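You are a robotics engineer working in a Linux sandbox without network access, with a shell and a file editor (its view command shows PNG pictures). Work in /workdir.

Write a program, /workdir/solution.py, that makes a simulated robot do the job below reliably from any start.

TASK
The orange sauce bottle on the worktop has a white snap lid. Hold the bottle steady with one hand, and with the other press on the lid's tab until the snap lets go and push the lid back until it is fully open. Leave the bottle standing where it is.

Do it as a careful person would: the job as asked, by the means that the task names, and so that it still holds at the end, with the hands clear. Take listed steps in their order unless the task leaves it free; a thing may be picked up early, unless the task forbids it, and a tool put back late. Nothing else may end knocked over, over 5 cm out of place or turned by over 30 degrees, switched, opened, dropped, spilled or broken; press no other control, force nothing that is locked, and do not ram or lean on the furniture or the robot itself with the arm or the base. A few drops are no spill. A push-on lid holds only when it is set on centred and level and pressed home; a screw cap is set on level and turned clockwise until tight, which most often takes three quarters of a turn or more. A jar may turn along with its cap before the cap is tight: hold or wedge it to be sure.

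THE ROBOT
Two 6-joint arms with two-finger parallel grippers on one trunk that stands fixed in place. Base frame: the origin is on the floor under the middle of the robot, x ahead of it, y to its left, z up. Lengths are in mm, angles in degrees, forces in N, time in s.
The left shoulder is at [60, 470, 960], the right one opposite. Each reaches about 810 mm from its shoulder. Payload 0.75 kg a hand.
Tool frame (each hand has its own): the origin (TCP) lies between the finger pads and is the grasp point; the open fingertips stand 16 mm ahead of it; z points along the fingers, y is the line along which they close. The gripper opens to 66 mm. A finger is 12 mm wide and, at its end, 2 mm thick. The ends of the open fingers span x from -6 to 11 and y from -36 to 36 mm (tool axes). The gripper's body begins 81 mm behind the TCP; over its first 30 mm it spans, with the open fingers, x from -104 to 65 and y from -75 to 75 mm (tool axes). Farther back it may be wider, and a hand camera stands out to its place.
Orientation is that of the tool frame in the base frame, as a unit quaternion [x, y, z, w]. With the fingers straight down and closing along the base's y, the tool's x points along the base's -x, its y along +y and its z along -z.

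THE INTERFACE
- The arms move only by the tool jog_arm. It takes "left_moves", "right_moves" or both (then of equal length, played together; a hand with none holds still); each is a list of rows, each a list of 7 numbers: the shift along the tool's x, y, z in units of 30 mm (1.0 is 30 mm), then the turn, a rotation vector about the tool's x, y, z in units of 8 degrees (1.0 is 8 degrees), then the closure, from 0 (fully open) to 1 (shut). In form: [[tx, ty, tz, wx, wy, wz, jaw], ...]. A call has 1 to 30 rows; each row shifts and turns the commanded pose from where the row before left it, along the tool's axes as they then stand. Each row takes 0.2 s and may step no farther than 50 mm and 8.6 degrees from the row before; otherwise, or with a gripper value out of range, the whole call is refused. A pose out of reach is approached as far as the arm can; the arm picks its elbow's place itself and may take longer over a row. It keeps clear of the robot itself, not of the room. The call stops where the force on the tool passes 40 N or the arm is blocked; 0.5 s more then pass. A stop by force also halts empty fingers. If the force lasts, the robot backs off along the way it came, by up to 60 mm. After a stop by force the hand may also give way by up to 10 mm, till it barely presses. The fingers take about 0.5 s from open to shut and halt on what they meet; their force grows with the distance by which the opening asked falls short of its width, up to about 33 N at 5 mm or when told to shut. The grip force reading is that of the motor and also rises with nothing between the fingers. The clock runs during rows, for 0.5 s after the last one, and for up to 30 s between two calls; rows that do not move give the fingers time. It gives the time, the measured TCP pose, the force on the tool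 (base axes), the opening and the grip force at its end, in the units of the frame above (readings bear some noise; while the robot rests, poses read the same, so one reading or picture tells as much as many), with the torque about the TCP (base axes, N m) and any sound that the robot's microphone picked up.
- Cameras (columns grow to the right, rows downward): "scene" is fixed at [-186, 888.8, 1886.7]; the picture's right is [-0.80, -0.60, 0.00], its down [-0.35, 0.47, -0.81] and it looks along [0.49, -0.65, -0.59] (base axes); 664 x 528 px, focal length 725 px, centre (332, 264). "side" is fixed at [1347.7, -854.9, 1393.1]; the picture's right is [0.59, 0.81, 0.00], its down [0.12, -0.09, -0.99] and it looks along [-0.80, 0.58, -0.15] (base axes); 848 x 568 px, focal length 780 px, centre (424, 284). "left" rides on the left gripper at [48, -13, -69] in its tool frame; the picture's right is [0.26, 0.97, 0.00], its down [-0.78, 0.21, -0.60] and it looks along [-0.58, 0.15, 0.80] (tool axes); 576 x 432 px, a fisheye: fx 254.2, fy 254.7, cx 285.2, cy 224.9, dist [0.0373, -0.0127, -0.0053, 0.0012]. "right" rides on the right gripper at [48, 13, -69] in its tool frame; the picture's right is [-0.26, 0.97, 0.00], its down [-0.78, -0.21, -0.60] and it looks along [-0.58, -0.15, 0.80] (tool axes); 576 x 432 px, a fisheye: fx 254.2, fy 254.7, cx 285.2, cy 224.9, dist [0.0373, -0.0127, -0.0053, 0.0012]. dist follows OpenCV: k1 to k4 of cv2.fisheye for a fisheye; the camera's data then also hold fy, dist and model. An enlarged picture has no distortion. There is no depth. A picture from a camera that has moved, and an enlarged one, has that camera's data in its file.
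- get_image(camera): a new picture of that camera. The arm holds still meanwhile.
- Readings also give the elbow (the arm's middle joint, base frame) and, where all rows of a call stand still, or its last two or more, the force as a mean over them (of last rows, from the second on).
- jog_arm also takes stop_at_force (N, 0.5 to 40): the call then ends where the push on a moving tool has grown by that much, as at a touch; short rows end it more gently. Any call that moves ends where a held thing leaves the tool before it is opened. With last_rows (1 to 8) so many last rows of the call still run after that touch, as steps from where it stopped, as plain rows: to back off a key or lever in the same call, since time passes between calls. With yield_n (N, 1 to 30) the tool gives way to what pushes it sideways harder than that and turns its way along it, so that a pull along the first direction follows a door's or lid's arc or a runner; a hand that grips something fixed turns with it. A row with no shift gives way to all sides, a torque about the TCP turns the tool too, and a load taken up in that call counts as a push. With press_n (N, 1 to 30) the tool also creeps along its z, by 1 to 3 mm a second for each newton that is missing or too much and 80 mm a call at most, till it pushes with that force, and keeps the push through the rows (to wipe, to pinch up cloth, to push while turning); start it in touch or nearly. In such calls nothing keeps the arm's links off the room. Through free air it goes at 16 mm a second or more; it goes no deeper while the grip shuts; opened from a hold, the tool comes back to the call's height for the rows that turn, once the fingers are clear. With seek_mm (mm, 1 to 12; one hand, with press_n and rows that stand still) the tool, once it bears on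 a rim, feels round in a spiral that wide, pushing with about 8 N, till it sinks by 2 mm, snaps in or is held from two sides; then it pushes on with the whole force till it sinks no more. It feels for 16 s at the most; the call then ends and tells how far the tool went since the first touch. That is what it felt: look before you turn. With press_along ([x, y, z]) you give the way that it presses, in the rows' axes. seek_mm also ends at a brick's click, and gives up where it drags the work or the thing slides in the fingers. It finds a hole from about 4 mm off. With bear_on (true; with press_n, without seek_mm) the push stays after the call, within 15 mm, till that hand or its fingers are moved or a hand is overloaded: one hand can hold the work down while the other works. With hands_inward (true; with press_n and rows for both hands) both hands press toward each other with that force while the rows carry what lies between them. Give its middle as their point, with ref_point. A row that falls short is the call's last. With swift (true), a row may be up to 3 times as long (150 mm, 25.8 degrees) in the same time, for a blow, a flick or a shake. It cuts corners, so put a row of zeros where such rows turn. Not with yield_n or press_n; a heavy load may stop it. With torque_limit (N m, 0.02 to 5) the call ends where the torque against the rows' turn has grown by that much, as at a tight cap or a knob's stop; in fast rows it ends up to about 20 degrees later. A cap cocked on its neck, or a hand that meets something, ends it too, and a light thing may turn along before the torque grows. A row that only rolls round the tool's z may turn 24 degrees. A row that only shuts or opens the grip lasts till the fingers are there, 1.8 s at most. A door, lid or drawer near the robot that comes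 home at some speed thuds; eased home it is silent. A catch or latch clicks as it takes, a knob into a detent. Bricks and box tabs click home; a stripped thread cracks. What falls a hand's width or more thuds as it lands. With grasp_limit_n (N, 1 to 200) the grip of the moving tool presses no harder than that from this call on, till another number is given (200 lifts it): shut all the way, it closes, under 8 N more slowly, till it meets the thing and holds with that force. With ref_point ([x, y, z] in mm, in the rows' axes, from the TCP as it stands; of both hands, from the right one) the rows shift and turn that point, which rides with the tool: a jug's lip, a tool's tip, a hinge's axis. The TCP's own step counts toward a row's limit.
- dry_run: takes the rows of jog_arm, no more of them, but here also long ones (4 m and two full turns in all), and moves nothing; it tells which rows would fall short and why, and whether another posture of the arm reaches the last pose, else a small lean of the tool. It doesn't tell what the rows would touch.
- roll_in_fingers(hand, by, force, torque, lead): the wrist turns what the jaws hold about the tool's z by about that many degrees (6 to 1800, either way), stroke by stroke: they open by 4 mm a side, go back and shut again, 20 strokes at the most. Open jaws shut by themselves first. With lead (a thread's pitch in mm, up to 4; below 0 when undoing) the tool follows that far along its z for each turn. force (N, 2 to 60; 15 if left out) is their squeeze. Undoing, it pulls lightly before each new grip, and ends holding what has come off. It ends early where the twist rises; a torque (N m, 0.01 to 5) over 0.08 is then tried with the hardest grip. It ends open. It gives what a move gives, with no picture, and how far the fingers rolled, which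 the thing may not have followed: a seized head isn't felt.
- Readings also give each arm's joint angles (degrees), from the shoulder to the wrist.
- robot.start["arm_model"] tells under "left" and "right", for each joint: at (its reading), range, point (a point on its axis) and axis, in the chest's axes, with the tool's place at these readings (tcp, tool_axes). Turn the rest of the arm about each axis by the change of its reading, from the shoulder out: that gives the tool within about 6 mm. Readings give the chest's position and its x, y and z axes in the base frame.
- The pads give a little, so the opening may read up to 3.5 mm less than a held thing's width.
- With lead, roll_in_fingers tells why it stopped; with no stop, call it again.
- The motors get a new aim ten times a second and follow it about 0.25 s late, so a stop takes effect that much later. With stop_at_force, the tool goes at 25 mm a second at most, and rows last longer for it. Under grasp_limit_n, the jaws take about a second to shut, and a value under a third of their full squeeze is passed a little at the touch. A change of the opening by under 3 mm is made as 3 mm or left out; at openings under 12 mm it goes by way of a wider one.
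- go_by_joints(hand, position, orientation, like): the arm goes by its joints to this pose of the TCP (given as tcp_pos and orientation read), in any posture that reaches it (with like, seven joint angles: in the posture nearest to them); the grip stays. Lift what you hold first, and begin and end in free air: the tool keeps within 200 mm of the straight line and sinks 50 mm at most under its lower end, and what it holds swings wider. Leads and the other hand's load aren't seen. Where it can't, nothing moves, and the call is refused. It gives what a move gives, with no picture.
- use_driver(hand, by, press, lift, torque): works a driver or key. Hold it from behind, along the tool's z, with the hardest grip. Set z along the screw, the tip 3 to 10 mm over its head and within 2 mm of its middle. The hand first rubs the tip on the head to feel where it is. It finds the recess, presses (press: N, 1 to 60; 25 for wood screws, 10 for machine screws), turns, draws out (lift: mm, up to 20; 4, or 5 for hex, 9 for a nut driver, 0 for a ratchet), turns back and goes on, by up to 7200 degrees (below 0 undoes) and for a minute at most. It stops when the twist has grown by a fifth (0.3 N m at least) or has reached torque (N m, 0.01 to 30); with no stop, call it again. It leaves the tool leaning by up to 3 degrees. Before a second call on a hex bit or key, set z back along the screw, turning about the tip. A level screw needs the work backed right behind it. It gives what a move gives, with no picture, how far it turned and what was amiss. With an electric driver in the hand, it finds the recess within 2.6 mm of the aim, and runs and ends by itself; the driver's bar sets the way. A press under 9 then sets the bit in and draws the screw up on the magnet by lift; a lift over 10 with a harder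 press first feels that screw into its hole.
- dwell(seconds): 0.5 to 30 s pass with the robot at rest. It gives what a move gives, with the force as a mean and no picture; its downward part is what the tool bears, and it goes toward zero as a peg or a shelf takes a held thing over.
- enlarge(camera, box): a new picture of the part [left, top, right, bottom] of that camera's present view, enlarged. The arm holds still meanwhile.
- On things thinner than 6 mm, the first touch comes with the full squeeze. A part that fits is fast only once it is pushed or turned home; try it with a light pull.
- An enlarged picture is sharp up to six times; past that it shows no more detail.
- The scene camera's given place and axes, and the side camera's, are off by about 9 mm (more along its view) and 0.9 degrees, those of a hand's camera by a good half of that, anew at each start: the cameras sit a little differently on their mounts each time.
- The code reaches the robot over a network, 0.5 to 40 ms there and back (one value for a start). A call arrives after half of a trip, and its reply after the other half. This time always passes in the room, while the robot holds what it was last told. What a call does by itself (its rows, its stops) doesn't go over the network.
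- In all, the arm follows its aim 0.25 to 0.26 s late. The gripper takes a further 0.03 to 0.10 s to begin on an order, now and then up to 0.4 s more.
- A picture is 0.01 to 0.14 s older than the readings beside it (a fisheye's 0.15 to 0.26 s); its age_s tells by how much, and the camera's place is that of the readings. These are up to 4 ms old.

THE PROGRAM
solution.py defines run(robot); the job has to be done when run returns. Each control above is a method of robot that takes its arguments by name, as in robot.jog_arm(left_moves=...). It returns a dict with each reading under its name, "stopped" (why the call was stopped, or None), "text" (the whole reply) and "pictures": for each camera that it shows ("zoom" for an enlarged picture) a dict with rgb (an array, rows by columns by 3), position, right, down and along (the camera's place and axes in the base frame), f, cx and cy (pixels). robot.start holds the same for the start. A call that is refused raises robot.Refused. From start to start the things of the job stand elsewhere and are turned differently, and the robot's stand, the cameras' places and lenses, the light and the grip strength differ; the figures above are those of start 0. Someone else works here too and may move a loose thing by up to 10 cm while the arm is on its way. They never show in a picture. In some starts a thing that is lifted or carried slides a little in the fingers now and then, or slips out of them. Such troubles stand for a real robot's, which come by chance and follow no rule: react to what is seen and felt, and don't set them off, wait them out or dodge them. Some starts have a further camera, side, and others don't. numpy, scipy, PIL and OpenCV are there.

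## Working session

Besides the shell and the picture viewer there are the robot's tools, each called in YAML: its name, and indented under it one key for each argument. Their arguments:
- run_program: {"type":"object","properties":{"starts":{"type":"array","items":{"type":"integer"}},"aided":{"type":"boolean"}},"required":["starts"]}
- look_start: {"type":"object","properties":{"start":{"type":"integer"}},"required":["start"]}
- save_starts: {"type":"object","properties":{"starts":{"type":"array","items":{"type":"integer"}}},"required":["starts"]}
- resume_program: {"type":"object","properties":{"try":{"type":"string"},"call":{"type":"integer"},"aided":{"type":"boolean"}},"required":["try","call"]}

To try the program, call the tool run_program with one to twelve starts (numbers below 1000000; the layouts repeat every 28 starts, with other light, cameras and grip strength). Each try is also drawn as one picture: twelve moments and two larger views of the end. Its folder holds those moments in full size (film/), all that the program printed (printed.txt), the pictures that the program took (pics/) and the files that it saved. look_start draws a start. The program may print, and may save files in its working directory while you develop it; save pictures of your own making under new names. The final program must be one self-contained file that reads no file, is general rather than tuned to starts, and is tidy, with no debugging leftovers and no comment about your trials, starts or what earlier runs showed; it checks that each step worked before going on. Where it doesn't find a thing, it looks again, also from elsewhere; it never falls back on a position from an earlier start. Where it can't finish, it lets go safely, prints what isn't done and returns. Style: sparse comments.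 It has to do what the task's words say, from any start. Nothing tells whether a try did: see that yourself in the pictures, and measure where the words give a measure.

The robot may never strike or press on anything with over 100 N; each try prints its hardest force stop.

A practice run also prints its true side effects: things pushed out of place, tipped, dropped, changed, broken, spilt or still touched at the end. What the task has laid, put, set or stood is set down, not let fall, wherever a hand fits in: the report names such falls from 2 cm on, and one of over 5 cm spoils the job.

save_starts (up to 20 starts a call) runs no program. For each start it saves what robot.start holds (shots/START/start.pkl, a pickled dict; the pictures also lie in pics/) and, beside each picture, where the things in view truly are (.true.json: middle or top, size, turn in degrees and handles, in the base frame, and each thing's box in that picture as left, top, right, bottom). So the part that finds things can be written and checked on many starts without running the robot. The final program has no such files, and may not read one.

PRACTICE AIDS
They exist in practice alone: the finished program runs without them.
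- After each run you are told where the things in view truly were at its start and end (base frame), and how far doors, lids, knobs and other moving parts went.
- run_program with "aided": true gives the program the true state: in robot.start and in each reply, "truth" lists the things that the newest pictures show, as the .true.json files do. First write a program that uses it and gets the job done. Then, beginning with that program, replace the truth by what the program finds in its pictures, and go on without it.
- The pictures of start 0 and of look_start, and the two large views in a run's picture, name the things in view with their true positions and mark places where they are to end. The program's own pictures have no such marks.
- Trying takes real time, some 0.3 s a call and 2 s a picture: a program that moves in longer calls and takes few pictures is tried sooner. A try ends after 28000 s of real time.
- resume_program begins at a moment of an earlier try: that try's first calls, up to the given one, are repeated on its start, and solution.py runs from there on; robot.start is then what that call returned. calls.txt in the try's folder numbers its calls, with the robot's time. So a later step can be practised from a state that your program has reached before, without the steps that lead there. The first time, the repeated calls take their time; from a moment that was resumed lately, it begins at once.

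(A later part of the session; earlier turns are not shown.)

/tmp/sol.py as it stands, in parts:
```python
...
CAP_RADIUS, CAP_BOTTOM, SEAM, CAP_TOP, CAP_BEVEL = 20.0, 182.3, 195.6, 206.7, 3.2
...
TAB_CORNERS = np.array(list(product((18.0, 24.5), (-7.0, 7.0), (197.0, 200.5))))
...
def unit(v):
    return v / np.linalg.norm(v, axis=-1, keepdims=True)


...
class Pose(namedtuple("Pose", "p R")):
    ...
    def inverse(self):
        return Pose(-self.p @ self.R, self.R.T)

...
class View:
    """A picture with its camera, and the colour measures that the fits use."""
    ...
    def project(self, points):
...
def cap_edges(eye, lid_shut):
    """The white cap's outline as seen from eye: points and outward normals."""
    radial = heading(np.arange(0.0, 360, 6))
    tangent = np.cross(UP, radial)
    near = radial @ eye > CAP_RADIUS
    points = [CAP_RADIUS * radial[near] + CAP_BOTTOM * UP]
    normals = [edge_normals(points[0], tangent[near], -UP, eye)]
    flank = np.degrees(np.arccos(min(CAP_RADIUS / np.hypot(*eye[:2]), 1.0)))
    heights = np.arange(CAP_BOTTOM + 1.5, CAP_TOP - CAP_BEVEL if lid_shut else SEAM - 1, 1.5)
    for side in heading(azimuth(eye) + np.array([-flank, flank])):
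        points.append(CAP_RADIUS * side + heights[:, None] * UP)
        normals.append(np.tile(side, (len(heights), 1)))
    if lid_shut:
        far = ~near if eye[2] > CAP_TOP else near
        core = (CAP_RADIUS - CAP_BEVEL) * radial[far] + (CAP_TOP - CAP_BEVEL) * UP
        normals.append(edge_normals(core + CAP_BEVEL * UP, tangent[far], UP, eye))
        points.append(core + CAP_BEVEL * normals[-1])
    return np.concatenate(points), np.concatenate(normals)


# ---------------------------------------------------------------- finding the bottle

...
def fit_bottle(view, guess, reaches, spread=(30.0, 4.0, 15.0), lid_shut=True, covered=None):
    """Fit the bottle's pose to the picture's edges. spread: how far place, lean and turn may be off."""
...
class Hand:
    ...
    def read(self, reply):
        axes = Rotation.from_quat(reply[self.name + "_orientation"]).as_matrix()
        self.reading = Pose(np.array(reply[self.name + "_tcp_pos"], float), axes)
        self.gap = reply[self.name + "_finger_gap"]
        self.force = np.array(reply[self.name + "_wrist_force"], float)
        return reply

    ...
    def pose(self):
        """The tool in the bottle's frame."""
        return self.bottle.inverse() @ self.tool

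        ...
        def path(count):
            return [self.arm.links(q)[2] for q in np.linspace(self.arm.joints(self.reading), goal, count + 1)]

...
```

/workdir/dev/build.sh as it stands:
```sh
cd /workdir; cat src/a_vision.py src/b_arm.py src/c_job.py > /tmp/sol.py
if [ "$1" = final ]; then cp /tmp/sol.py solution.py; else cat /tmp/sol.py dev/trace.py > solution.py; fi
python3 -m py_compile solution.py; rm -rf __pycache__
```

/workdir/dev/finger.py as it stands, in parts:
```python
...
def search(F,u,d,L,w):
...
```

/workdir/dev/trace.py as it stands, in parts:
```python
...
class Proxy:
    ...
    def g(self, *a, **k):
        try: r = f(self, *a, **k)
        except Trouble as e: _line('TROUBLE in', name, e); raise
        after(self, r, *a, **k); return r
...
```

```bash
cd /workdir && cut -c1-175 runs/027_start1417/trace.txt | head -112
```

```text
[  1   0.0] search q 0.91 0.99 lead 0.70 [ 582.9   36.3 1091.1] yaw -168 B[599, 55, 1012] y-78 t0 L-0.0
[  1   0.0] == locate  B[599, 55, 1012] y-78 t0 L-0.0
[  3  12.3]   joints r [ 54.8   8.5   0.   81.6 -90.1  26.8 -89.9] off [ 0.   0.1  0.  -0.3 -0.5  0.1  0.5] F [ -8.3 -11.4  -3.7]
[  4  14.2]   jog r tip [ 81.6  21.6 287. ] err [ 1.4 -1.1  2.2] F [ -8.8 -13.2  -1.1] lag [-0.2 -0.3 -0.8] B[599, 55, 1012] y-78 t0 L-0.0
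[  6  14.2] search q 0.88 1.00 lead 0.61 [ 601.1   62.1 1112.6] yaw -169 B[599, 55, 1012] y-78 t0 L-0.0
[  8  23.5]   joints l [15.4 20.4  0.  64.4 88.  68.7 95.6] off [ 0.  -0.2  0.  -0.5 -1.1 -0.1  0.3] F [-18.4   7.4  -9. ]
[  9  25.4]   jog l tip [ -9.2 -81.1 286.7] err [-0.5  1.8  1.9] F [-22.    6.5  -6.2] lag [-0.3 -0.3  0.3] B[599, 55, 1012] y-78 t0 L-0.0
[ 11  25.4] search q 0.60 0.59 lead 0.25 [ 607.1   64.7 1125.4] yaw -167 B[599, 55, 1012] y-78 t0 L-0.0
[ 12  28.8]   jog l tip [ 62. -82. 334.] err [-0.1 -3.6  5.9] F [22.3 -8.1  6.6] lag [ 0.1 -2.1 -0. ] B[599, 55, 1012] y-78 t0 L-0.0
[ 14  36.9]   joints l [  0.2 -19.2   0.   90.8  -0.1 108.9   0.2] off [-0.2 -1.4  0.  -0.1  0.4  0.1  0.3] F [11.8 -2.3  9.2]
[ 15  38.8]   jog r tip [134.   73.5 338.1] err [-2.1  2.3  0.2] F [ 6.5 10.6 -1. ] lag [ 0.  -2.4 -0. ] B[599, 55, 1012] y-78 t0 L-0.0
[ 17  49.7]   joints r [  0.  -19.3   0.   90.7  -0.1 108.9   0.2] off [ 0.4 -0.7  0.  -1.  -0.5  0.  -0.3] F [9.7 0.5 7.9]
[ 19  58.9]   joints l [24.7 -0.4  0.  89.5 96.2 27.5 83.5] off [-0.1 -0.4  0.   0.3 -0.6  0.4 -0.2] F [-11.2   7.6  -5. ]
[ 20  60.8]   jog l tip [ 35.9 -74.1 281.4] err [ 0.6  1.3 -3.3] F [ 0.  -1.4  6.5] lag [ 0.1 -0.2 -0. ] B[599, 55, 1012] y-78 t0 L-0.0
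[ 22  60.8] search q 0.80 0.65 lead 0.63 [ 608.3   64.7 1118.4] yaw -167 B[599, 55, 1012] y-78 t0 L-0.0
[ 24  71.0]   joints r [34.6 13.4  0.  72.9 86.7 25.4 96.9] off [-0.   0.8  0.  -0.5 -0.6  0.4  0.3] F [-11.5 -10.7  -4.6]
[ 25  72.9]   jog r tip [ 55.7  62.9 288.6] err [ 1.  -0.   3.7] F [-13.2  -8.7  -1.5] lag [-0.2 -0.3 -1. ] B[599, 55, 1012] y-78 t0 L-0.0
[ 27  72.9] search q 0.87 0.91 lead 0.76 [ 580.5   70.1 1094.7] yaw -165 B[599, 55, 1012] y-78 t0 L-0.0
[ 27  72.9] == take_position left psi -65 hold -135 mounts [-0.5  0.3 -5.9]0.99 [-8.7 -0.4  3.2]0.93 B[599, 55, 1012] y-78 t0 L-0.0
[ 28  76.5]   jog r tip [ 49.9  49.8 221.5] err [-0.9 -1.7 -1.5] F [-1.1 -0.8  3.4] lag [ 0.1 -0.3 -0. ] B[599, 55, 1012] y-78 t0 L-0.0
[ 29  76.5]  track q 0.93 0.98 moved [-0.5  0.4  3.6] turn [ 0.7 -0.3  0.1]
[ 30  78.5]   jog r tip [ 34.6  36.  174.1] err [-2.1 -1.1  2.1] F [-12.6 -11.2   1.4] lag [ 0.2 -0.4  0.3] B[599, 55, 1012] y-78 t0 L-0.0
[ 31  78.5]  track q 0.90 1.00 moved [-1.1  1.5  1.4] turn [ 0.5 -0.1  0.1]
[ 32  80.2]   jog r tip [ 10.9  15.8 185. ] err [-4.9 -0.1 12.5] F [-12.4 -11.4   1.9] lag [ 0.1 -0.4  0.8] B[599, 55, 1012] y-78 t0 L-0.0
[ 33  81.5]   jog r tip [ 16.   16.2 178.8] err [0.2 0.3 6.5] F [16.9 15.  -3.9] lag [ 0.2 -2.6 -0. ] B[599, 55, 1012] y-78 t0 L-0.0
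[ 34  82.8]   jog r tip [ 16.3  15.7 176.4] err [ 0.7 -0.2  4.1] F [1.7 0.1 2.8] lag [ 0.1 -0.1 -0.1] B[599, 55, 1012] y-78 t0 L-0.0
[ 35  82.8]  track q 0.93 1.00 moved [-1.1  0.9 -0.7] turn [-0.1 -0.  -0.1]
[ 36  84.4]   jog r tip [  1.8   3.3 171.2] err [-1.3  0.4  1.2] F [-14.5 -15.8   0.3] lag [ 0.3 -0.4 -0.1] B[599, 55, 1012] y-78 t0 L-0.0
[ 37  85.9]   jog r tip [ -8.6 -10.5 173.2] err [ 0.4 -1.5  5.1] F [-14.7 -15.9   2.4] lag [ 0.1 -0.4 -0.4] B[599, 55, 1012] y-78 t0 L-0.0
[ 38  87.3]   jog r tip [-11.   -8.4 166.9] err [-2.   0.6 -1. ] F [-7.9 -7.   2.8] lag [-0.1 -0.4  0.7] B[599, 55, 1012] y-78 t0 L-0.0
[ 39  87.3]  track q 0.81 0.95 moved [-1.5  1.7 -2.6] turn [-0.  -0.1  0.1]
[ 40  88.9]   grip r tip [-10.4  -8.8 170. ] F [-2.  -1.   4.7] gap 51.0 B[599, 55, 1012] y-79 t0 L-0.0
[ 41  91.0]   bear_down r tip [ -7.2  -7.7 172.4] F [ 6.9  7.3 15.6] gap 51.0 B[597, 54, 1012] y-79 t1 L-0.0
[ 42  91.0]  track q 0.77 0.93 moved [3.6 0.8 2.8] turn [ 0.7 -0.7 -0.1]
[ 42  91.0] == take_hold gap 51.0 [  2.5   2.6 158.4] B[597, 54, 1012] y-79 t1 L-0.0
[ 43  91.0]  track q 0.69 0.70 moved [ 3.3 -0.6  1.6] turn [ 0.3 -0.9  0.5]
[ 44  93.1]   jog l tip [ 26.9 -58.4 234.8] err [ 1.  -2.7  8.5] F [-5.3  4.2  2.1] lag [ 0.1 -0.2 -0.8] B[597, 54, 1012] y-78 t1 L-0.0
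[ 45  94.5]   jog l tip [ 26.5 -54.9 225.6] err [ 0.7  0.7 -0.3] F [-7.9  6.8 -1.5] lag [-0.  -0.2 -0.8] B[597, 54, 1012] y-78 t1 L-0.0
[ 45  94.5]   grip l tip [ 26.5 -54.9 225.6] F [-7.9  6.8 -1.5] gap 66.0 B[597, 54, 1012] y-78 t1 L-0.0
[ 46  94.5]  track q 0.71 0.57 moved [-1.7  0.8 -0.6] turn [0.1 0.2 0.2]
[ 47  94.5]  lid 2.0 2.0 peak 0.53 margin 0.54
[ 47  94.5] == inspect seen 2.0 B[597, 54, 1012] y-78 t1 L-0.0
[ 48  96.7]   grip l tip [ 28.2 -55.3 224.7] F [-7.9  5.2 -0.6] gap 0.0 B[597, 54, 1012] y-78 t1 L-0.0
[ 49  98.8]   jog l tip [ 44.1   1.8 192.1] err [ 2.1 -0.1 -3.4] F [-12.5   9.8   0.7] lag [ 0.1 -0.3 -1.4] B[596, 54, 1012] y-78 t1 L-0.0
[ 50  98.8]  track q 0.55 0.70 moved [-7.4 -2.2  0.2] turn [-0.2 -0.3 -0.3]
[ 51 100.2]   jog l tip [ 43.8   3.1 194. ] err [ 1.8  1.3 -1.6] F [-14.8   7.7   0.6] lag [-0.4 -0.3 -1.6] B[596, 54, 1012] y-78 t1 L-0.0
[ 52 100.2]  track q 0.15 0.61 moved [0.3 0.1 0.2] turn [ 0.  -0.2 -0.1]
[ 53 101.6]   jog l tip [ 30.    1.7 187.7] err [ 2.1 -0.1 -1.9] F [-15.2   8.9   0.4] lag [-0.4 -0.3 -1.6] B[596, 54, 1012] y-78 t1 L-0.0
[ 54 101.6]  track q 0.15 0.71 moved [0.1 0.3 0.1] turn [ 0.  -0.1 -0. ]
[ 55 103.0]   jog l tip [ 24.    2.6 190.5] err [2.9 0.8 0.8] F [-15.8   8.9  -1.2] lag [-0.4 -0.3 -1.6] B[596, 54, 1012] y-78 t1 L-0.0
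[ 56 104.4]   jog l tip [ 22.5   2.9 189.8] err [1.4 1.  0.2] F [-16.3   9.   -0.5] lag [-0.4 -0.3 -1.5] B[596, 54, 1012] y-78 t1 L-0.0
[ 57 105.7]   jog l tip [ 22.7   2.5 188.2] err [ 1.6  0.7 -1.4] F [ 4.2 -6.3  7.9] lag [-0.4 -0.3 -0.4] B[596, 54, 1012] y-78 t1 L-0.0
[ 58 107.0]   jog l tip [ 22.4   2.7 188. ] err [ 1.5  0.9 -1.6] F [-4.8  1.1 -0.3] lag [-0.4 -0.7 -1. ] B[596, 54, 1012] y-78 t1 L-0.0
[ 59 107.0]  track q 0.15 0.70 moved [ 0.3  0.3 -0.3] turn [ 0.1  0.2 -0.1]
[ 60 108.4]   jog l tip [ 22.    2.4 188.1] err [ 1.7  0.1 -7. ] F [-2.5  0.  -8.6] lag [-0.4 -2.6 -1.6] B[597, 54, 1012] y-78 t1 L-0.0
[ 61 108.4]  track q 0.15 0.66 moved [-0.1  0.5 -0.3] turn [-0.1  0.2 -0. ]
[ 62 109.8]   jog l tip [ 22.2   2.1 190.2] err [ 1.9 -0.  -4.8] F [ -2.6  -1.3 -10.8] lag [-0.4 -2.6 -1.6] B[597, 54, 1012] y-78 t1 L-0.0
[ 63 109.8]  track q 0.10 0.62 moved [-0.1  0.4  0.5] turn [-0.1  0.2 -0.1]
[ 64 111.2]   jog l tip [ 22.6   2.2 193.9] err [ 2.1  0.4 -2.9] F [ -2.2  -0.7 -11.8] lag [-0.4 -2.5 -1.6] B[597, 54, 1012] y-78 t1 L0.4
[ 65 111.2]  track q 0.05 0.55 moved [ 0.4  0.6 -0.8] turn [ 0.   0.6 -0.1]
[ 66 112.6]   jog l tip [ 22.5   3.2 193.9] err [ 1.8  0.8 -6.8] F [ -6.7   0.2 -14.9] lag [-0.4 -2.7 -1.6] B[597, 53, 1012] y-78 t1 L0.7
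[ 67 112.6]  track q 0.05 0.53 moved [ 0.1  1.5 -0.5] turn [-0.   0.7 -0.1]
[ 68 114.0]   jog l tip [ 22.2   4.2 194.9] err [ 1.7  1.1 -6.3] F [ -4.   -1.  -14.1] lag [-0.4 -2.9 -1.6] B[597, 53, 1012] y-78 t1 L2.2
[ 69 114.0]  track q 0.00 0.53 moved [0.2 2.3 0.1] turn [-0.4  1.4 -0.1]
[ 70 115.4]   jog l tip [ 17.3  -4.6 220. ] err [-2.9 -7.3 17.2] F [-0.3  0.1 -8.7] lag [ 0.1 -1.7 -1.6] B[596, 54, 1012] y-78 t0 L38.0
[ 71 116.7]   jog l tip [ 22.2  -9.7 224.2] err [-0.1 -5.1  4.2] F [18.2 -9.8 -1.9] lag [ 0.4 -1.7 -0. ] B[596, 54, 1012] y-78 t0 L39.7
[ 72 118.2]   jog l tip [ 25.   -0.5 218.9] err [ 2.4 -2.3 10. ] F [-11.    7.7   0.6] lag [ 0.1 -0.3 -1. ] B[596, 54, 1012] y-78 t0 L39.7
[ 73 119.5]   jog l tip [ 21.9   2.6 207. ] err [-0.6  0.8 -1.7] F [-13.2   9.2   0.4] lag [ 0.  -0.3 -0.9] B[596, 54, 1012] y-78 t0 L39.7
[ 74 121.0]   jog l tip [ 17.    4.7 219.8] err [1.6 0.6 2.5] F [-1.1  0.7 -6.9] lag [-0.2 -2.5 -0.9] B[596, 54, 1012] y-78 t0 L43.5
[ 75 122.4]   jog l tip [  8.2   2.3 225. ] err [-0.1 -1.7  1.8] F [-15.5   8.4  -2. ] lag [-0.1 -0.3 -1. ] B[596, 54, 1012] y-78 t0 L60.4
[ 76 123.7]   jog l tip [ -0.    3.8 224.7] err [-0.9 -0.2 -2. ] F [-17.    8.5  -1.4] lag [-0.1 -0.3 -1. ] B[596, 54, 1012] y-78 t0 L73.2
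[ 76 123.7] == lift_tab  B[596, 54, 1012] y-78 t0 L73.2
[ 77 125.2]   jog l tip [ 14.9   3.2 230. ] err [ 0.  -0.6 -0.6] F [ 19.4 -11.5  -0.3] lag [ 0.1 -2.5 -0. ] B[596, 54, 1012] y-78 t0 L73.3
[ 78 127.1]   jog l tip [ 26.8 -55.9 227.4] err [ 0.9 -0.3  1.3] F [16.7 -9.1  1.2] lag [-0.3 -2.2 -0. ] B[596, 54, 1012] y-78 t0 L73.3
[ 79 128.8]   grip l tip [ 26.5 -56.4 227.8] F [14.8 -9.   0. ] gap 65.8 B[596, 54, 1012] y-78 t0 L73.3
[ 80 128.8]  track q 0.66 0.63 moved [ 6.6  0.1 -0.2] turn [-0.1  0.2  1.1]
[ 81 128.8]  lid 74.0 74.0 peak 0.41 margin 0.32
[ 81 128.8] == inspect seen 74.0 B[596, 54, 1012] y-78 t0 L73.3
[ 82 130.9]   grip l tip [ 19.3 -57.3 228.1] F [15.3 -7.9 -0.6] gap 0.0 B[596, 54, 1012] y-78 t0 L73.3
[ 83 133.0]   jog l tip [ 20.4   6.7 227.9] err [2.  2.7 0.9] F [-9.2  7.3 -1. ] lag [ 0.1 -0.3 -0.4] B[596, 54, 1012] y-78 t0 L73.3
[ 84 134.6]   jog l tip [ -1.6   3.3 229.6] err [-1.8 -0.7  2.6] F [-17.4   7.9  -1.6] lag [-0.  -0.3 -0.3] B[596, 54, 1012] y-78 t0 L73.2
[ 85 135.9]   jog l tip [ -8.3   3.8 232.8] err [-0.8 -0.2  3.6] F [-17.4   9.1  -1.5] lag [-0.2 -0.3 -0.4] B[596, 53, 1012] y-78 t0 L77.7
[ 86 137.3]   jog l tip [-14.5   4.2 235.9] err [0.4 0.2 4.3] F [-17.2   8.2  -1.8] lag [-0.2 -0.3 -0.4] B[596, 53, 1012] y-78 t0 L87.3
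[ 87 138.7]   jog l tip [-23.3   4.6 235.4] err [-0.7  0.6  3.4] F [-17.8   8.6  -2.2] lag [-0.1 -0.3 -0.1] B[596, 53, 1012] y-78 t0 L101.8
[ 88 140.0]   jog l tip [-31.1   4.2 237.3] err [-0.6  0.2  6. ] F [-17.9   9.2  -1.7] lag [-0.1 -0.4  0.1] B[596, 53, 1012] y-78 t0 L113.1
[ 89 141.3]   jog l tip [-31.5   4.2 235.2] err [-0.8  0.3  4. ] F [10.8 -5.1  0.5] lag [ 0.1 -1.4  0.5] B[596, 53, 1012] y-78 t0 L114.5
[ 90 142.6]   jog l tip [-38.6   2.8 235.5] err [ 0.1 -1.2  6.9] F [-19.2   8.3  -2.1] lag [ 0.  -0.4 -0.3] B[596, 53, 1012] y-78 t0 L122.6
[ 91 143.9]   jog l tip [-38.8   3.4 232.7] err [-0.  -0.6  4.2] F [-4.9  3.8  1.3] lag [ 0.2 -0.2  0.3] B[596, 53, 1012] y-78 t0 L126.5
[ 92 145.3]   jog l tip [-48.4   3.7 225.9] err [-2.  -0.3  2.4] F [-18.9   8.6  -1. ] lag [-0.2 -0.4 -0.5] B[596, 53, 1012] y-78 t0 L143.4
[ 93 146.6]   jog l tip [-50.1   3.8 221.7] err [-0.7  0.1  0.8] F [-9.5  3.3  3. ] lag [-0.2 -0.5  0.4] B[596, 53, 1012] y-78 t0 L150.0
[ 94 147.9]   jog l tip [-50.5   4.  222.7] err [0.6 0.3 5.8] F [ 4.7 -4.3  7.4] lag [-0.2 -0.2  0.8] B[596, 53, 1012] y-78 t0 L150.0
[ 95 149.2]   jog l tip [-50.5   3.9 223. ] err [ 1.  -0.1  5.2] F [ 2.3 -2.7 10.1] lag [-0.3  0.1  0.8] B[596, 53, 1012] y-78 t0 L150.0
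[ 95 149.2] == fold_lid  B[596, 53, 1012] y-78 t0 L150.0
[ 96 150.8]   jog l tip [-33.    5.7 224.2] err [ 2.4  1.7 -4.7] F [ 21.9 -10.   -0.9] lag [ 0.1 -2.9 -0. ] B[596, 53, 1012] y-78 t0 L150.0
[ 97 153.1]   jog l tip [ 24.8 -57.3 229.7] err [-1.1 -1.7  3.6] F [ 17.1 -10.2  -0.1] lag [ 0.  -2.6 -0. ] B[596, 53, 1012] y-78 t0 L150.0
[ 98 154.8]   grip l tip [ 25.1 -57.8 229.7] F [11.5 -6.3 -2.5] gap 65.8 B[596, 53, 1012] y-78 t0 L150.0
[ 99 154.8]  track q 0.71 0.70 moved [-0.2  0.9 -1.2] turn [-0.   0.3  0.2]
[100 154.8]  lid 150.0 150.0 peak 0.72 margin 0.45
[100 154.8] == inspect seen 150.0 B[596, 53, 1012] y-78 t0 L150.0
[100 154.8] == open_lid  B[596, 53, 1012] y-78 t0 L150.0
[106 160.9]   ease_off r tip [-16.1  -9.7 167.6] F [-15.  -15.3   0.9] gap 49.5 B[599, 55, 1012] y-81 t2 L150.0
[107 162.2]   grip r tip [-16.2 -10.2 170.4] F [-11.6 -12.2   2. ] gap 66.0 B[595, 55, 1012] y-82 t1 L150.0
[108 163.7]   jog r tip [ -1.6   0.2 176.4] err [-1.   0.6  3.4] F [18.  18.8 -3.8] lag [-0.2 -2.8 -0. ] B[596, 55, 1012] y-82 t0 L150.0
[109 165.2]   jog r tip [ 13.2  13.3 175.3] err [1.  0.9 2.1] F [17.6 16.4 -3. ] lag [-0.2 -2.6 -0. ] B[596, 55, 1012] y-82 t0 L150.0
[110 166.8]   jog r tip [ 35.2  31.8 176.5] err [ 2.  -1.8  3.5] F [16.9 14.6 -2.2] lag [-0.4 -2.4 -0. ] B[596, 55, 1012] y-82 t0 L150.0
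[111 169.5]   jog r tip [ 61.5  60.3 291.2] err [2.7 1.1 6.1] F [ 1.7  1.2 -7.4] lag [-0.3 -2.  -1.1] B[596, 55, 1012] y-82 t0 L150.0
[111 169.5]   grip r tip [ 61.5  60.3 291.2] F [ 1.7  1.2 -7.4] gap 66.0 B[596, 55, 1012] y-82 t0 L150.0
[112 170.8]   jog l tip [ 25.9 -56.4 223.3] err [ 0.1 -0.8 -2.7] F [ 1.7 -0.1  6.9] lag [ 0.2 -0.2 -0. ] B[596, 55, 1012] y-82 t0 L150.0
[112 170.8]   grip l tip [ 25.9 -56.4 223.3] F [ 1.7 -0.1  6.9] gap 65.8 B[596, 55, 1012] y-82 t0 L150.0
[113 170.8]  track q 0.82 0.74 moved [-0.6 -1.6  0.6] turn [-0.5  0.1 -3.9]
[114 170.8]  lid 150.0 150.0 peak 0.73 margin 0.44
[114 170.8] == inspect seen 150.0 B[596, 55, 1012] y-82 t0 L150.0
```

```bash
cd /workdir && cat > dev/t24.py <<'E'
import pickle,sys,glob,numpy as np,cv2
sys.path.insert(0,'/tmp')
import sol
from sol import *
from PIL import Image
np.set_printoptions(precision=1,suppress=True,linewidth=200)
L=pickle.load(open('runs/027_start1412/log.pkl','rb'))
ims=[]
for e in L:
    if e['tag']=='track' and e['n'] in (47,49,51,72,74,76):
        v=View(e['pic'],Pose(*e['cam'])); im=e['pic']['rgb'].copy()
        im[e['covered']]=(im[e['covered']]*0.7).astype(np.uint8)
        for P,col in ((Pose(*e['guess']),(0,255,0)),(Pose(*e['pose']),(255,0,0))):
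            pts,_=cap_edges(P.inverse()(v.position),True)
            for p in v.project(P(pts)): cv2.circle(im,(int(p[0]),int(p[1])),2,col,-1)
        ims.append(Image.fromarray(im).resize((520,520),Image.LANCZOS))
W=Image.new('RGB',(1560,1040))
for k,i in enumerate(ims): W.paste(i,(520*(k%3),520*(k//3)))
W.save('/tmp/m1.png')
E
python3 dev/t24.py; python3 - <<'E'
import re,glob,numpy as np
first=[];rest=[]
for f in sorted(glob.glob('/workdir/runs/02[12357]*/trace.txt')+glob.glob('/workdir/runs/019*/trace.txt')):
    L=open(f).read().split('\n')
    for i,x in enumerate(L):
        if '== lift_tab' in x:
            j=i-1
            while 'grip' not in L[j] and 'inspect' not in L[j]:
                m=re.search(r'track q (\S+) (\S+) moved \[(.*?)\]',L[j]); t=re.search(r'tip \[(.*?)\]',L[j-1])
                if m and t:
                    tip=np.array(t[1].split(),float); d=np.array(m[3].split(),float)
                    (first if tip[0]>35 else rest).append((round(float(np.linalg.norm(d)),1),f[14:-10],L[j][1:4],m[1],m[2],d.tolist(),tip.tolist()))
                j-=1
for n,a in (('far',first),('near',rest)):
    a.sort(reverse=True); print(n,len(a),np.percentile([r[0] for r in a],[50,90,97]))
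    for r in a[:12]: print('  ',r)
E
```

```text
far 55 [2.2   6.3   7.142]
   (7.8, '021_start45', ' 33', '0.50', '0.73', [-7.7, -0.7, -1.1], [44.9, 4.0, 195.0])
   (7.7, '027_start1417', ' 50', '0.55', '0.70', [-7.4, -2.2, 0.2], [44.1, 1.8, 192.1])
   (6.8, '027_start1430', ' 34', '0.00', '0.87', [-2.4, 2.5, -5.9], [42.7, 2.5, 195.1])
   (6.4, '027_start1419', ' 32', '0.65', '1.00', [0.8, -5.6, -3.0], [42.4, -4.3, 193.9])
   (6.4, '022_start75', ' 35', '0.15', '0.99', [0.3, -5.1, -3.9], [41.3, 1.0, 194.6])
   (6.3, '021_start69', ' 30', '0.40', '0.99', [0.7, -2.5, -5.7], [41.9, -0.9, 197.1])
   (6.3, '021_start41', ' 30', '0.35', '0.99', [-0.9, -2.4, -5.8], [40.9, -0.7, 196.4])
   (6.0, '027_start1413', ' 30', '0.50', '0.99', [0.5, -2.3, -5.5], [40.1, -0.7, 197.1])
   (6.0, '022_start97', ' 30', '0.65', '0.96', [0.6, -1.7, -5.7], [39.3, 0.4, 198.7])
   (5.9, '022_start55', ' 30', '0.55', '0.92', [-1.8, -5.1, 2.4], [41.4, -1.0, 198.6])
   (5.7, '021_start58', ' 32', '0.05', '0.95', [-1.5, 3.3, -4.4], [43.6, 2.6, 196.3])
   (5.1, '021_start47', ' 33', '0.45', '0.97', [0.3, -4.4, -2.6], [41.5, -0.9, 196.0])
near 198 [0.6 1.4 2. ]
   (8.6, '027_start1412', ' 49', '0.00', '0.86', [7.0, 5.0, 0.8], [20.5, -2.9, 190.2])
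   (5.8, '027_start1412', ' 74', '0.00', '0.88', [4.8, 3.1, 1.2], [20.6, -2.6, 196.1])
   (3.7, '027_start1412', ' 51', '0.00', '0.86', [2.8, 2.4, 0.3], [21.3, -2.8, 190.9])
   (2.5, '021_start58', ' 34', '0.00', '0.88', [-1.7, -1.0, -1.6], [26.2, 3.5, 188.8])
   (2.3, '027_start1417', ' 69', '0.00', '0.53', [0.2, 2.3, 0.1], [22.2, 4.2, 194.9])
   (2.0, '023_start7', ' 84', '0.00', '0.98', [1.1, -1.0, -1.4], [21.2, 1.3, 194.8])
   (2.0, '021_start47', ' 38', '0.35', '0.99', [0.2, 1.4, 1.4], [20.7, -1.3, 189.9])
   (1.8, '021_start47', ' 35', '0.55', '0.97', [-0.7, -1.3, -1.1], [29.2, -2.9, 189.2])
   (1.7, '023_start3', ' 62', '0.50', '0.96', [0.4, -1.6, 0.4], [22.2, 2.3, 190.8])
   (1.7, '022_start60', ' 41', '0.50', '0.76', [0.0, -0.3, -1.7], [21.6, 1.1, 190.2])
   (1.7, '022_start60', ' 39', '0.60', '0.81', [-0.0, 0.5, 1.6], [27.3, -1.5, 188.2])
   (1.7, '021_start41', ' 32', '0.35', '0.97', [-0.2, 1.0, -1.3], [26.8, -1.0, 191.7])
```

View /tmp/m1.png

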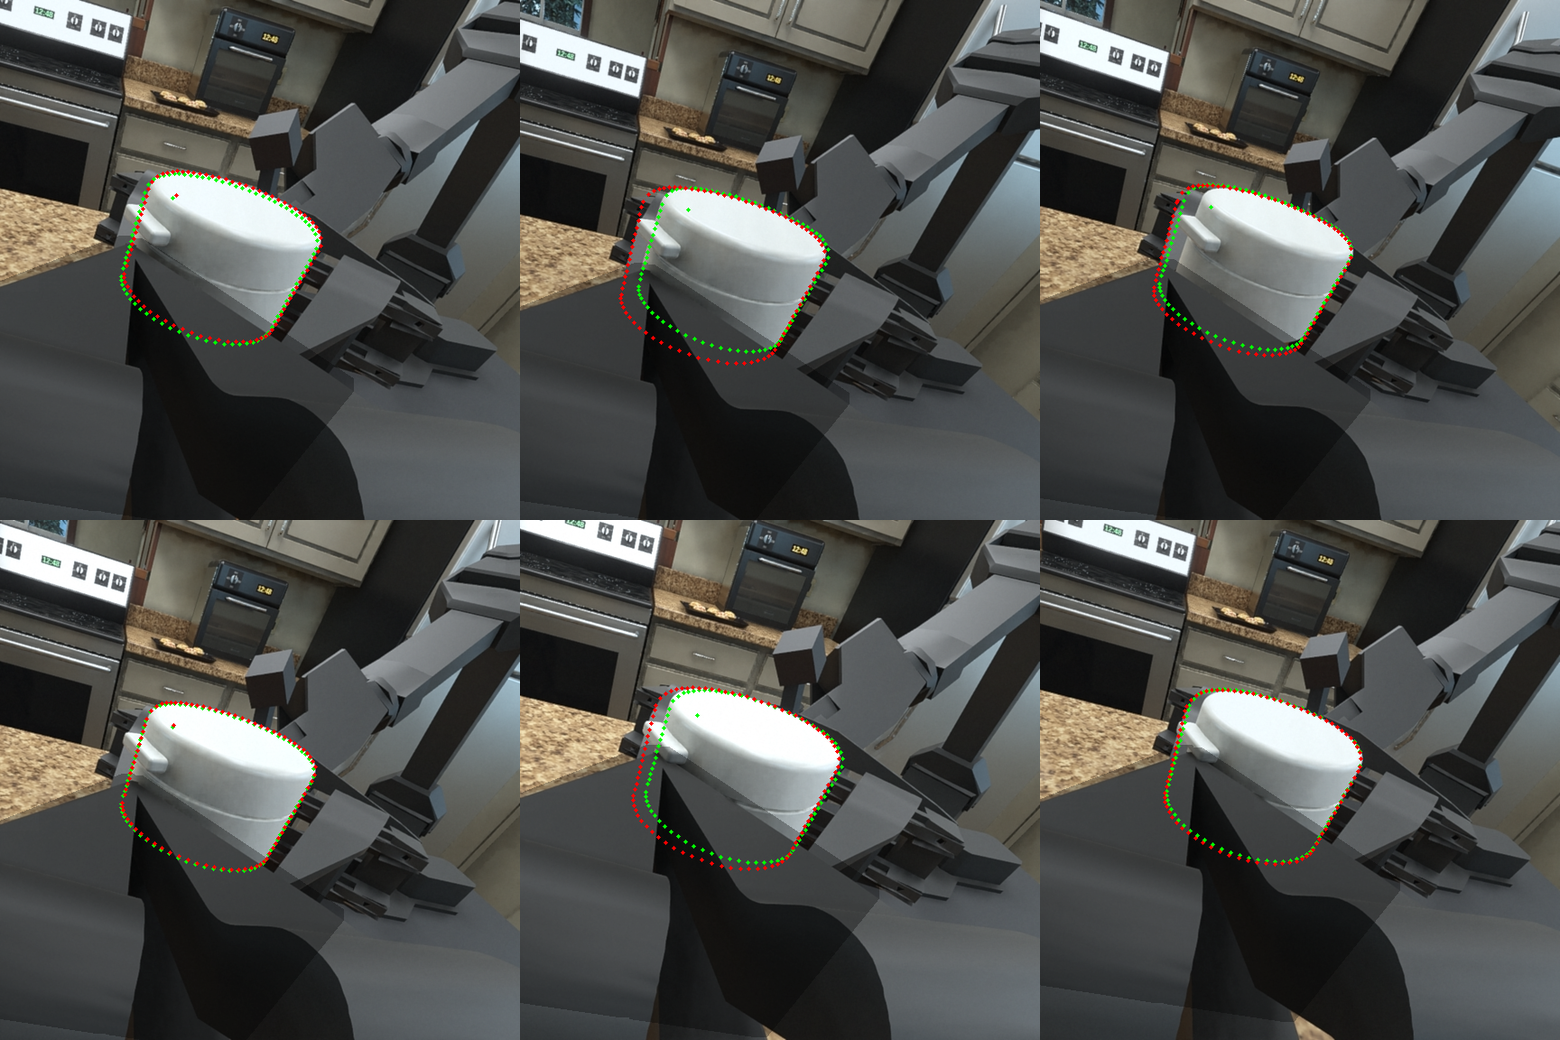

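```bash
cd /workdir && cp /tmp/sol.py /tmp/sol_old.py && python3 - <<'E'
p='src/a_vision.py'; s=open(p).read()
old="""        points.append(core + CAP_BEVEL * normals[-1])
    return np.concatenate(points), np.concatenate(normals)
"""
new="""        points.append(core + CAP_BEVEL * normals[-1])
    points, normals = np.concatenate(points), np.concatenate(normals)
    clear_of_tab = np.linalg.norm(np.cross(TAB_CORNERS[:, None] - eye, unit(points - eye)), axis=-1).min(0) > 3
    return points[clear_of_tab], normals[clear_of_tab]
"""
assert old in s
open(p,'w').write(s.replace(old,new))
E
sh dev/build.sh; cat > dev/t25.py <<'E'
import pickle,sys,glob,numpy as np
sys.path.insert(0,'/tmp')
import sol, sol_old
from multiprocessing import Pool
np.set_printoptions(precision=1,suppress=True,linewidth=200)
def job(f):
    out=[]
    for e in pickle.load(open(f,'rb')):
        if e['tag']=='track' and e['lid_shut']:
            r=[]
            for m in (sol_old,sol):
                v=m.View(e['pic'],m.Pose(*e['cam'])); g=m.Pose(*e['guess'])
                fit=m.fit_bottle(v,g,(10,6,4,2,1.2),(8.0,1.5,2.0),True,e['covered'].astype(np.float32))
                r.append((g.inverse()(fit.pose(190*m.UP))-190*m.UP,fit.body,fit.cap))
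            out.append((f[5:-8],e['n'],r))
    return out
if __name__=='__main__':
    R=sum(Pool(4).map(job,sorted(glob.glob('runs/02[12357]*/log.pkl'))),[])
    d=np.array([np.linalg.norm(r[2][0][0]-r[2][1][0]) for r in R]); print(len(R),np.percentile(d,[50,90,97,100]))
    for k in np.argsort(-d)[:14]:
        f,n,r=R[k]; print(f,n,'old',r[0][0],'%.2f %.2f'%r[0][1:],'new',r[1][0],'%.2f %.2f'%r[1][1:])
    for i in (0,1):
        ok=[(r[2][i][1]+r[2][i][2]>0.7 and max(r[2][i][1:])>0.5) for r in R]; print('accepted',sum(ok),'cap q',np.percentile([r[2][i][2] for r in R],[0,5,50]).round(2).tolist())
E
nproc; timeout 560 python3 dev/t25.py
```

```text
2
207 [ 0.   0.2  0.5 13.2]
027_start1412 56 old [1.3 0.7 0.3] 0.00 0.86 new [-9.  -7.3 -1.7] 0.00 1.00
027_start1412 51 old [2.8 2.4 0.3] 0.00 0.86 new [-6.5 -4.8 -1.5] 0.00 1.00
027_start1412 49 old [7.  5.  0.8] 0.00 0.86 new [ 0.5 -0.1 -0.4] 0.00 0.98
027_start1412 76 old [0.9 0.9 0.2] 0.00 0.88 new [-4.2 -3.2 -1.2] 0.00 0.98
027_start1412 74 old [4.8 3.1 1.2] 0.00 0.88 new [ 0.5 -0.4  0.2] 0.00 0.98
027_start1412 78 old [-0.3  0.6  0.2] 0.00 0.88 new [-1.2 -0.2 -0.1] 0.00 0.93
027_start1458 39 old [-0.4  0.3  1.3] 0.00 0.92 new [-0.  -0.1  1.4] 0.00 1.00
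027_start1486 37 old [-0.3  0.3  0.2] 0.00 0.89 new [-0.  -0.   0.3] 0.00 0.98
027_start1458 37 old [ 0.3 -0.3 -0.3] 0.00 0.89 new [ 0.6 -0.6 -0.2] 0.00 1.00
025_start1402 38 old [-0.   0.3  0.2] 0.00 0.88 new [0.2 0.  0.3] 0.00 1.00
027_start1430 37 old [-1.2 -0.9 -0.5] 0.05 0.85 new [-0.9 -1.2 -0.5] 0.05 0.98
027_start1486 32 old [-1.1 -0.7 -0.4] 0.00 0.87 new [-0.9 -0.9 -0.4] 0.00 1.00
025_start1402 36 old [-1.  -0.5 -0.2] 0.00 0.89 new [-0.8 -0.8 -0.1] 0.00 1.00
021_start45 50 old [-0.2  0.9  0.3] 0.15 0.63 new [-0.1  0.7  0.4] 0.15 0.68
accepted 204 cap q [0.53, 0.67, 0.95]
accepted 204 cap q [0.56, 0.71, 0.98]
```

run_program:
  starts: [1421,1422,1423,1424,1425,1426,1427,1440,1445,1436,1412,1514]
  aided: true

```text
start 1421: the program ran to its end; ended at 121 s after 90 calls; force stops 0; side effects: none; picture: runs/028_start1421/film.png
truly, at the start (base frame, mm): burger sauce bottle middle [408.0, 34.0, 1012.0], turned -18.0 degrees; burger sauce bottle flip lid middle [408.0, 34.0, 1114.0], turned to -0.0 degrees (shut 0.0, open 150.0)
truly, at the end (base frame, mm): burger sauce bottle middle [410.0, 34.0, 1012.0], turned -19.0 degrees; burger sauce bottle flip lid middle [423.0, 72.0, 1118.0], turned to 150.0 degrees (shut 0.0, open 150.0)
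truly, parts that move: burger sauce bottle flip lid turns from 0 (shut) to 150 (open) degrees: -0 at the start, -0 to 150 on the way, 150 at the end; casserole drawer slides from 0 (shut) to 456 (open) mm: 0 at the start, 0 to 0 on the way, 0 at the end
right psi -1 hold 39; 2/-0.0 52/49.9 144/150.0 146/150.0 The bottle stands and its lid is fully open (seen at 146 degrees).

start 1422: the program ran to its end; ended at 116 s after 88 calls; force stops 0; side effects: none; picture: runs/028_start1422/film.png
truly, at the start (base frame, mm): burger sauce bottle middle [453.0, 5.0, 1012.0], turned -13.0 degrees; burger sauce bottle flip lid middle [453.0, 5.0, 1114.0], turned to -0.0 degrees (shut 0.0, open 150.0)
truly, at the end (base frame, mm): burger sauce bottle middle [454.0, 4.0, 1012.0], turned -14.0 degrees; burger sauce bottle flip lid middle [464.0, 42.0, 1118.0], turned to 150.0 degrees (shut 0.0, open 150.0)
truly, parts that move: burger sauce bottle flip lid turns from 0 (shut) to 150 (open) degrees: -0 at the start, -0 to 150 on the way, 150 at the end; casserole drawer slides from 0 (shut) to 456 (open) mm: 0 at the start, 0 to 0 on the way, 0 at the end
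right psi -13 hold 40; 2/-0.0 60/57.4 146/150.0 152/150.0 The bottle stands and its lid is fully open (seen at 152 degrees).

start 1423: the program ran to its end; ended at 115 s after 90 calls; force stops 0; side effects: none; picture: runs/028_start1423/film.png
truly, at the start (base frame, mm): burger sauce bottle middle [510.0, 14.0, 1012.0], turned -150.0 degrees; burger sauce bottle flip lid middle [510.0, 14.0, 1114.0], turned to -0.0 degrees (shut 0.0, open 150.0)
truly, at the end (base frame, mm): burger sauce bottle middle [510.0, 13.0, 1012.0], turned -149.0 degrees; burger sauce bottle flip lid middle [530.0, -21.0, 1118.0], turned to 150.0 degrees (shut 0.0, open 150.0)
truly, parts that move: burger sauce bottle flip lid turns from 0 (shut) to 150 (open) degrees: -0 at the start, -0 to 150 on the way, 150 at the end
left psi -1 hold -61; 2/-0.0 58/55.5 148/149.9 146/150.0 The bottle stands and its lid is fully open (seen at 146 degrees).

start 1424: the program ran to its end; ended at 117 s after 88 calls; force stops 0; side effects: none; picture: runs/028_start1424/film.png
truly, at the start (base frame, mm): burger sauce bottle middle [570.0, 84.0, 1012.0], turned -150.0 degrees; burger sauce bottle flip lid middle [570.0, 84.0, 1114.0], turned to -0.0 degrees (shut 0.0, open 150.0)
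truly, at the end (base frame, mm): burger sauce bottle middle [570.0, 84.0, 1012.0], turned -149.0 degrees; burger sauce bottle flip lid middle [590.0, 51.0, 1118.0], turned to 150.0 degrees (shut 0.0, open 150.0)
truly, parts that move: burger sauce bottle flip lid turns from 0 (shut) to 150 (open) degrees: -0 at the start, -0 to 150 on the way, 150 at the end; casserole drawer slides from 0 (shut) to 456 (open) mm: 0 at the start, 0 to 0 on the way, 0 at the end
left psi 9 hold -58; 2/-0.0 58/57.0 146/150.0 150/150.0 The bottle stands and its lid is fully open (seen at 150 degrees).

start 1425: the program ran to its end; ended at 121 s after 92 calls; force stops 0; side effects: none; picture: runs/028_start1425/film.png
truly, at the start (base frame, mm): burger sauce bottle middle [464.0, -86.0, 1012.0], turned -147.0 degrees; burger sauce bottle flip lid middle [464.0, -86.0, 1114.0], turned to -0.0 degrees (shut 0.0, open 150.0)
truly, at the end (base frame, mm): burger sauce bottle middle [465.0, -87.0, 1012.0], turned -147.0 degrees; burger sauce bottle flip lid middle [486.0, -120.0, 1118.0], turned to 150.0 degrees (shut 0.0, open 150.0)
truly, parts that move: burger sauce bottle flip lid turns from 0 (shut) to 150 (open) degrees: -0 at the start, -0 to 150 on the way, 150 at the end; casserole drawer slides from 0 (shut) to 456 (open) mm: 0 at the start, 0 to 0 on the way, 0 at the end
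left psi -11 hold -66; 2/-0.0 58/56.6 148/150.0 146/150.0 The bottle stands and its lid is fully open (seen at 146 degrees).

start 1426: the program ran to its end; ended at 113 s after 83 calls; force stops 0; side effects: none; picture: runs/028_start1426/film.png
truly, at the start (base frame, mm): burger sauce bottle middle [344.0, -51.0, 1012.0], turned 90.0 degrees; burger sauce bottle flip lid middle [344.0, -51.0, 1114.0], turned to -0.0 degrees (shut 0.0, open 150.0)
truly, at the end (base frame, mm): burger sauce bottle middle [345.0, -49.0, 1012.0], turned 89.0 degrees; burger sauce bottle flip lid middle [305.0, -48.0, 1118.0], turned to 150.0 degrees (shut 0.0, open 150.0)
truly, parts that move: burger sauce bottle flip lid turns from 0 (shut) to 150 (open) degrees: -0 at the start, -0 to 150 on the way, 150 at the end; casserole drawer slides from 0 (shut) to 456 (open) mm: 0 at the start, 0 to 0 on the way, 0 at the end
left psi 62 hold 45; 0/-0.0 62/63.5 146/150.0 146/150.0 The bottle stands and its lid is fully open (seen at 146 degrees).

start 1427: the program ran to its end; ended at 131 s after 101 calls; force stops 0; side effects: none; picture: runs/028_start1427/film.png
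truly, at the start (base frame, mm): burger sauce bottle middle [421.0, -137.0, 1012.0], turned -171.0 degrees; burger sauce bottle flip lid middle [421.0, -137.0, 1114.0], turned to -0.0 degrees (shut 0.0, open 150.0)
truly, at the end (base frame, mm): burger sauce bottle middle [424.0, -137.0, 1012.0], turned -170.0 degrees; burger sauce bottle flip lid middle [431.0, -175.0, 1118.0], turned to 148.7 degrees (shut 0.0, open 150.0)
truly, parts that move: burger sauce bottle flip lid turns from 0 (shut) to 150 (open) degrees: -0 at the start, -0 to 148.7 on the way, 148.7 at the end; casserole drawer slides from 0 (shut) to 456 (open) mm: 0 at the start, 0 to 0 on the way, 0 at the end
left psi 4 hold -45; 4/-0.0 30/30.0 58/57.3 146/148.7 146/148.7 The bottle stands and its lid is fully open (seen at 146 degrees).

start 1440: the program ran to its end; ended at 112 s after 86 calls; force stops 0; side effects: none; picture: runs/028_start1440/film.png
truly, at the start (base frame, mm): burger sauce bottle middle [510.0, -34.0, 1012.0], turned 117.0 degrees; burger sauce bottle flip lid middle [510.0, -34.0, 1114.0], turned to -0.0 degrees (shut 0.0, open 150.0)
truly, at the end (base frame, mm): burger sauce bottle middle [511.0, -33.0, 1012.0], turned 116.0 degrees; burger sauce bottle flip lid middle [475.0, -50.0, 1118.0], turned to 150.0 degrees (shut 0.0, open 150.0)
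truly, parts that move: burger sauce bottle flip lid turns from 0 (shut) to 150 (open) degrees: -0 at the start, -0 to 150 on the way, 150 at the end
left psi 62 hold 33; 0/-0.0 66/66.3 148/150.0 148/150.0 The bottle stands and its lid is fully open (seen at 148 degrees).

start 1445: the program ran to its end; ended at 120 s after 94 calls; force stops 0; side effects: none; picture: runs/028_start1445/film.png
truly, at the start (base frame, mm): burger sauce bottle middle [599.0, 55.0, 1012.0], turned -78.0 degrees; burger sauce bottle flip lid middle [599.0, 55.0, 1114.0], turned to -0.0 degrees (shut 0.0, open 150.0)
truly, at the end (base frame, mm): burger sauce bottle middle [596.0, 54.0, 1012.0], turned -79.0 degrees; burger sauce bottle flip lid middle [634.0, 61.0, 1118.0], turned to 150.0 degrees (shut 0.0, open 150.0)
truly, parts that move: burger sauce bottle flip lid turns from 0 (shut) to 150 (open) degrees: -0 at the start, -0 to 150 on the way, 150 at the end; pot drawer slides from 0 (shut) to 456 (open) mm: 0 at the start, 0 to 0 on the way, 0 at the end
left psi -65 hold -130; 0/-0.0 74/73.2 148/150.0 150/150.0 The bottle stands and its lid is fully open (seen at 150 degrees).

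start 1436: the program ran to its end; ended at 112 s after 86 calls; force stops 0; side effects: none; picture: runs/028_start1436/film.png
truly, at the start (base frame, mm): burger sauce bottle middle [496.0, -48.0, 1012.0], turned 124.0 degrees; burger sauce bottle flip lid middle [496.0, -48.0, 1114.0], turned to -0.0 degrees (shut 0.0, open 150.0)
truly, at the end (base frame, mm): burger sauce bottle middle [497.0, -47.0, 1012.0], turned 124.0 degrees; burger sauce bottle flip lid middle [465.0, -69.0, 1118.0], turned to 150.0 degrees (shut 0.0, open 150.0)
truly, parts that move: burger sauce bottle flip lid turns from 0 (shut) to 150 (open) degrees: -0 at the start, -0 to 150 on the way, 150 at the end
left psi 66 hold 32; 0/-0.0 58/58.3 148/150.0 148/150.0 The bottle stands and its lid is fully open (seen at 148 degrees).

start 1412: the program ran to its end; ended at 131 s after 100 calls; force stops 0; side effects: none; picture: runs/028_start1412/film.png
truly, at the start (base frame, mm): burger sauce bottle middle [510.0, -34.0, 1012.0], turned 117.0 degrees; burger sauce bottle flip lid middle [510.0, -34.0, 1114.0], turned to -0.0 degrees (shut 0.0, open 150.0)
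truly, at the end (base frame, mm): burger sauce bottle middle [511.0, -33.0, 1012.0], turned 116.0 degrees; burger sauce bottle flip lid middle [476.0, -50.0, 1118.0], turned to 150.0 degrees (shut 0.0, open 150.0)
truly, parts that move: burger sauce bottle flip lid turns from 0 (shut) to 150 (open) degrees: -0 at the start, -0 to 150 on the way, 150 at the end; casserole drawer slides from 0 (shut) to 456 (open) mm: 0 at the start, 0 to 0 on the way, 0 at the end
left psi 64 hold 33; 2/-0.0 62/59.8 148/150.0 148/150.0 The bottle stands and its lid is fully open (seen at 148 degrees).

start 1514: the program ran to its end; ended at 112 s after 81 calls; force stops 0; side effects: none; picture: runs/028_start1514/film.png
truly, at the start (base frame, mm): burger sauce bottle middle [494.0, -146.0, 1012.0], turned 100.0 degrees; burger sauce bottle flip lid middle [494.0, -146.0, 1114.0], turned to -0.0 degrees (shut 0.0, open 150.0)
truly, at the end (base frame, mm): burger sauce bottle middle [494.0, -146.0, 1012.0], turned 100.0 degrees; burger sauce bottle flip lid middle [455.0, -153.0, 1118.0], turned to 150.0 degrees (shut 0.0, open 150.0)
truly, parts that move: burger sauce bottle flip lid turns from 0 (shut) to 150 (open) degrees: -0 at the start, -0 to 150 on the way, 150 at the end; casserole drawer slides from 0 (shut) to 456 (open) mm: 0 at the start, 0 to 0 on the way, 0 at the end
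right psi -82 hold -50; 0/-0.0 68/67.3 148/150.0 148/150.0 The bottle stands and its lid is fully open (seen at 148 degrees).
```

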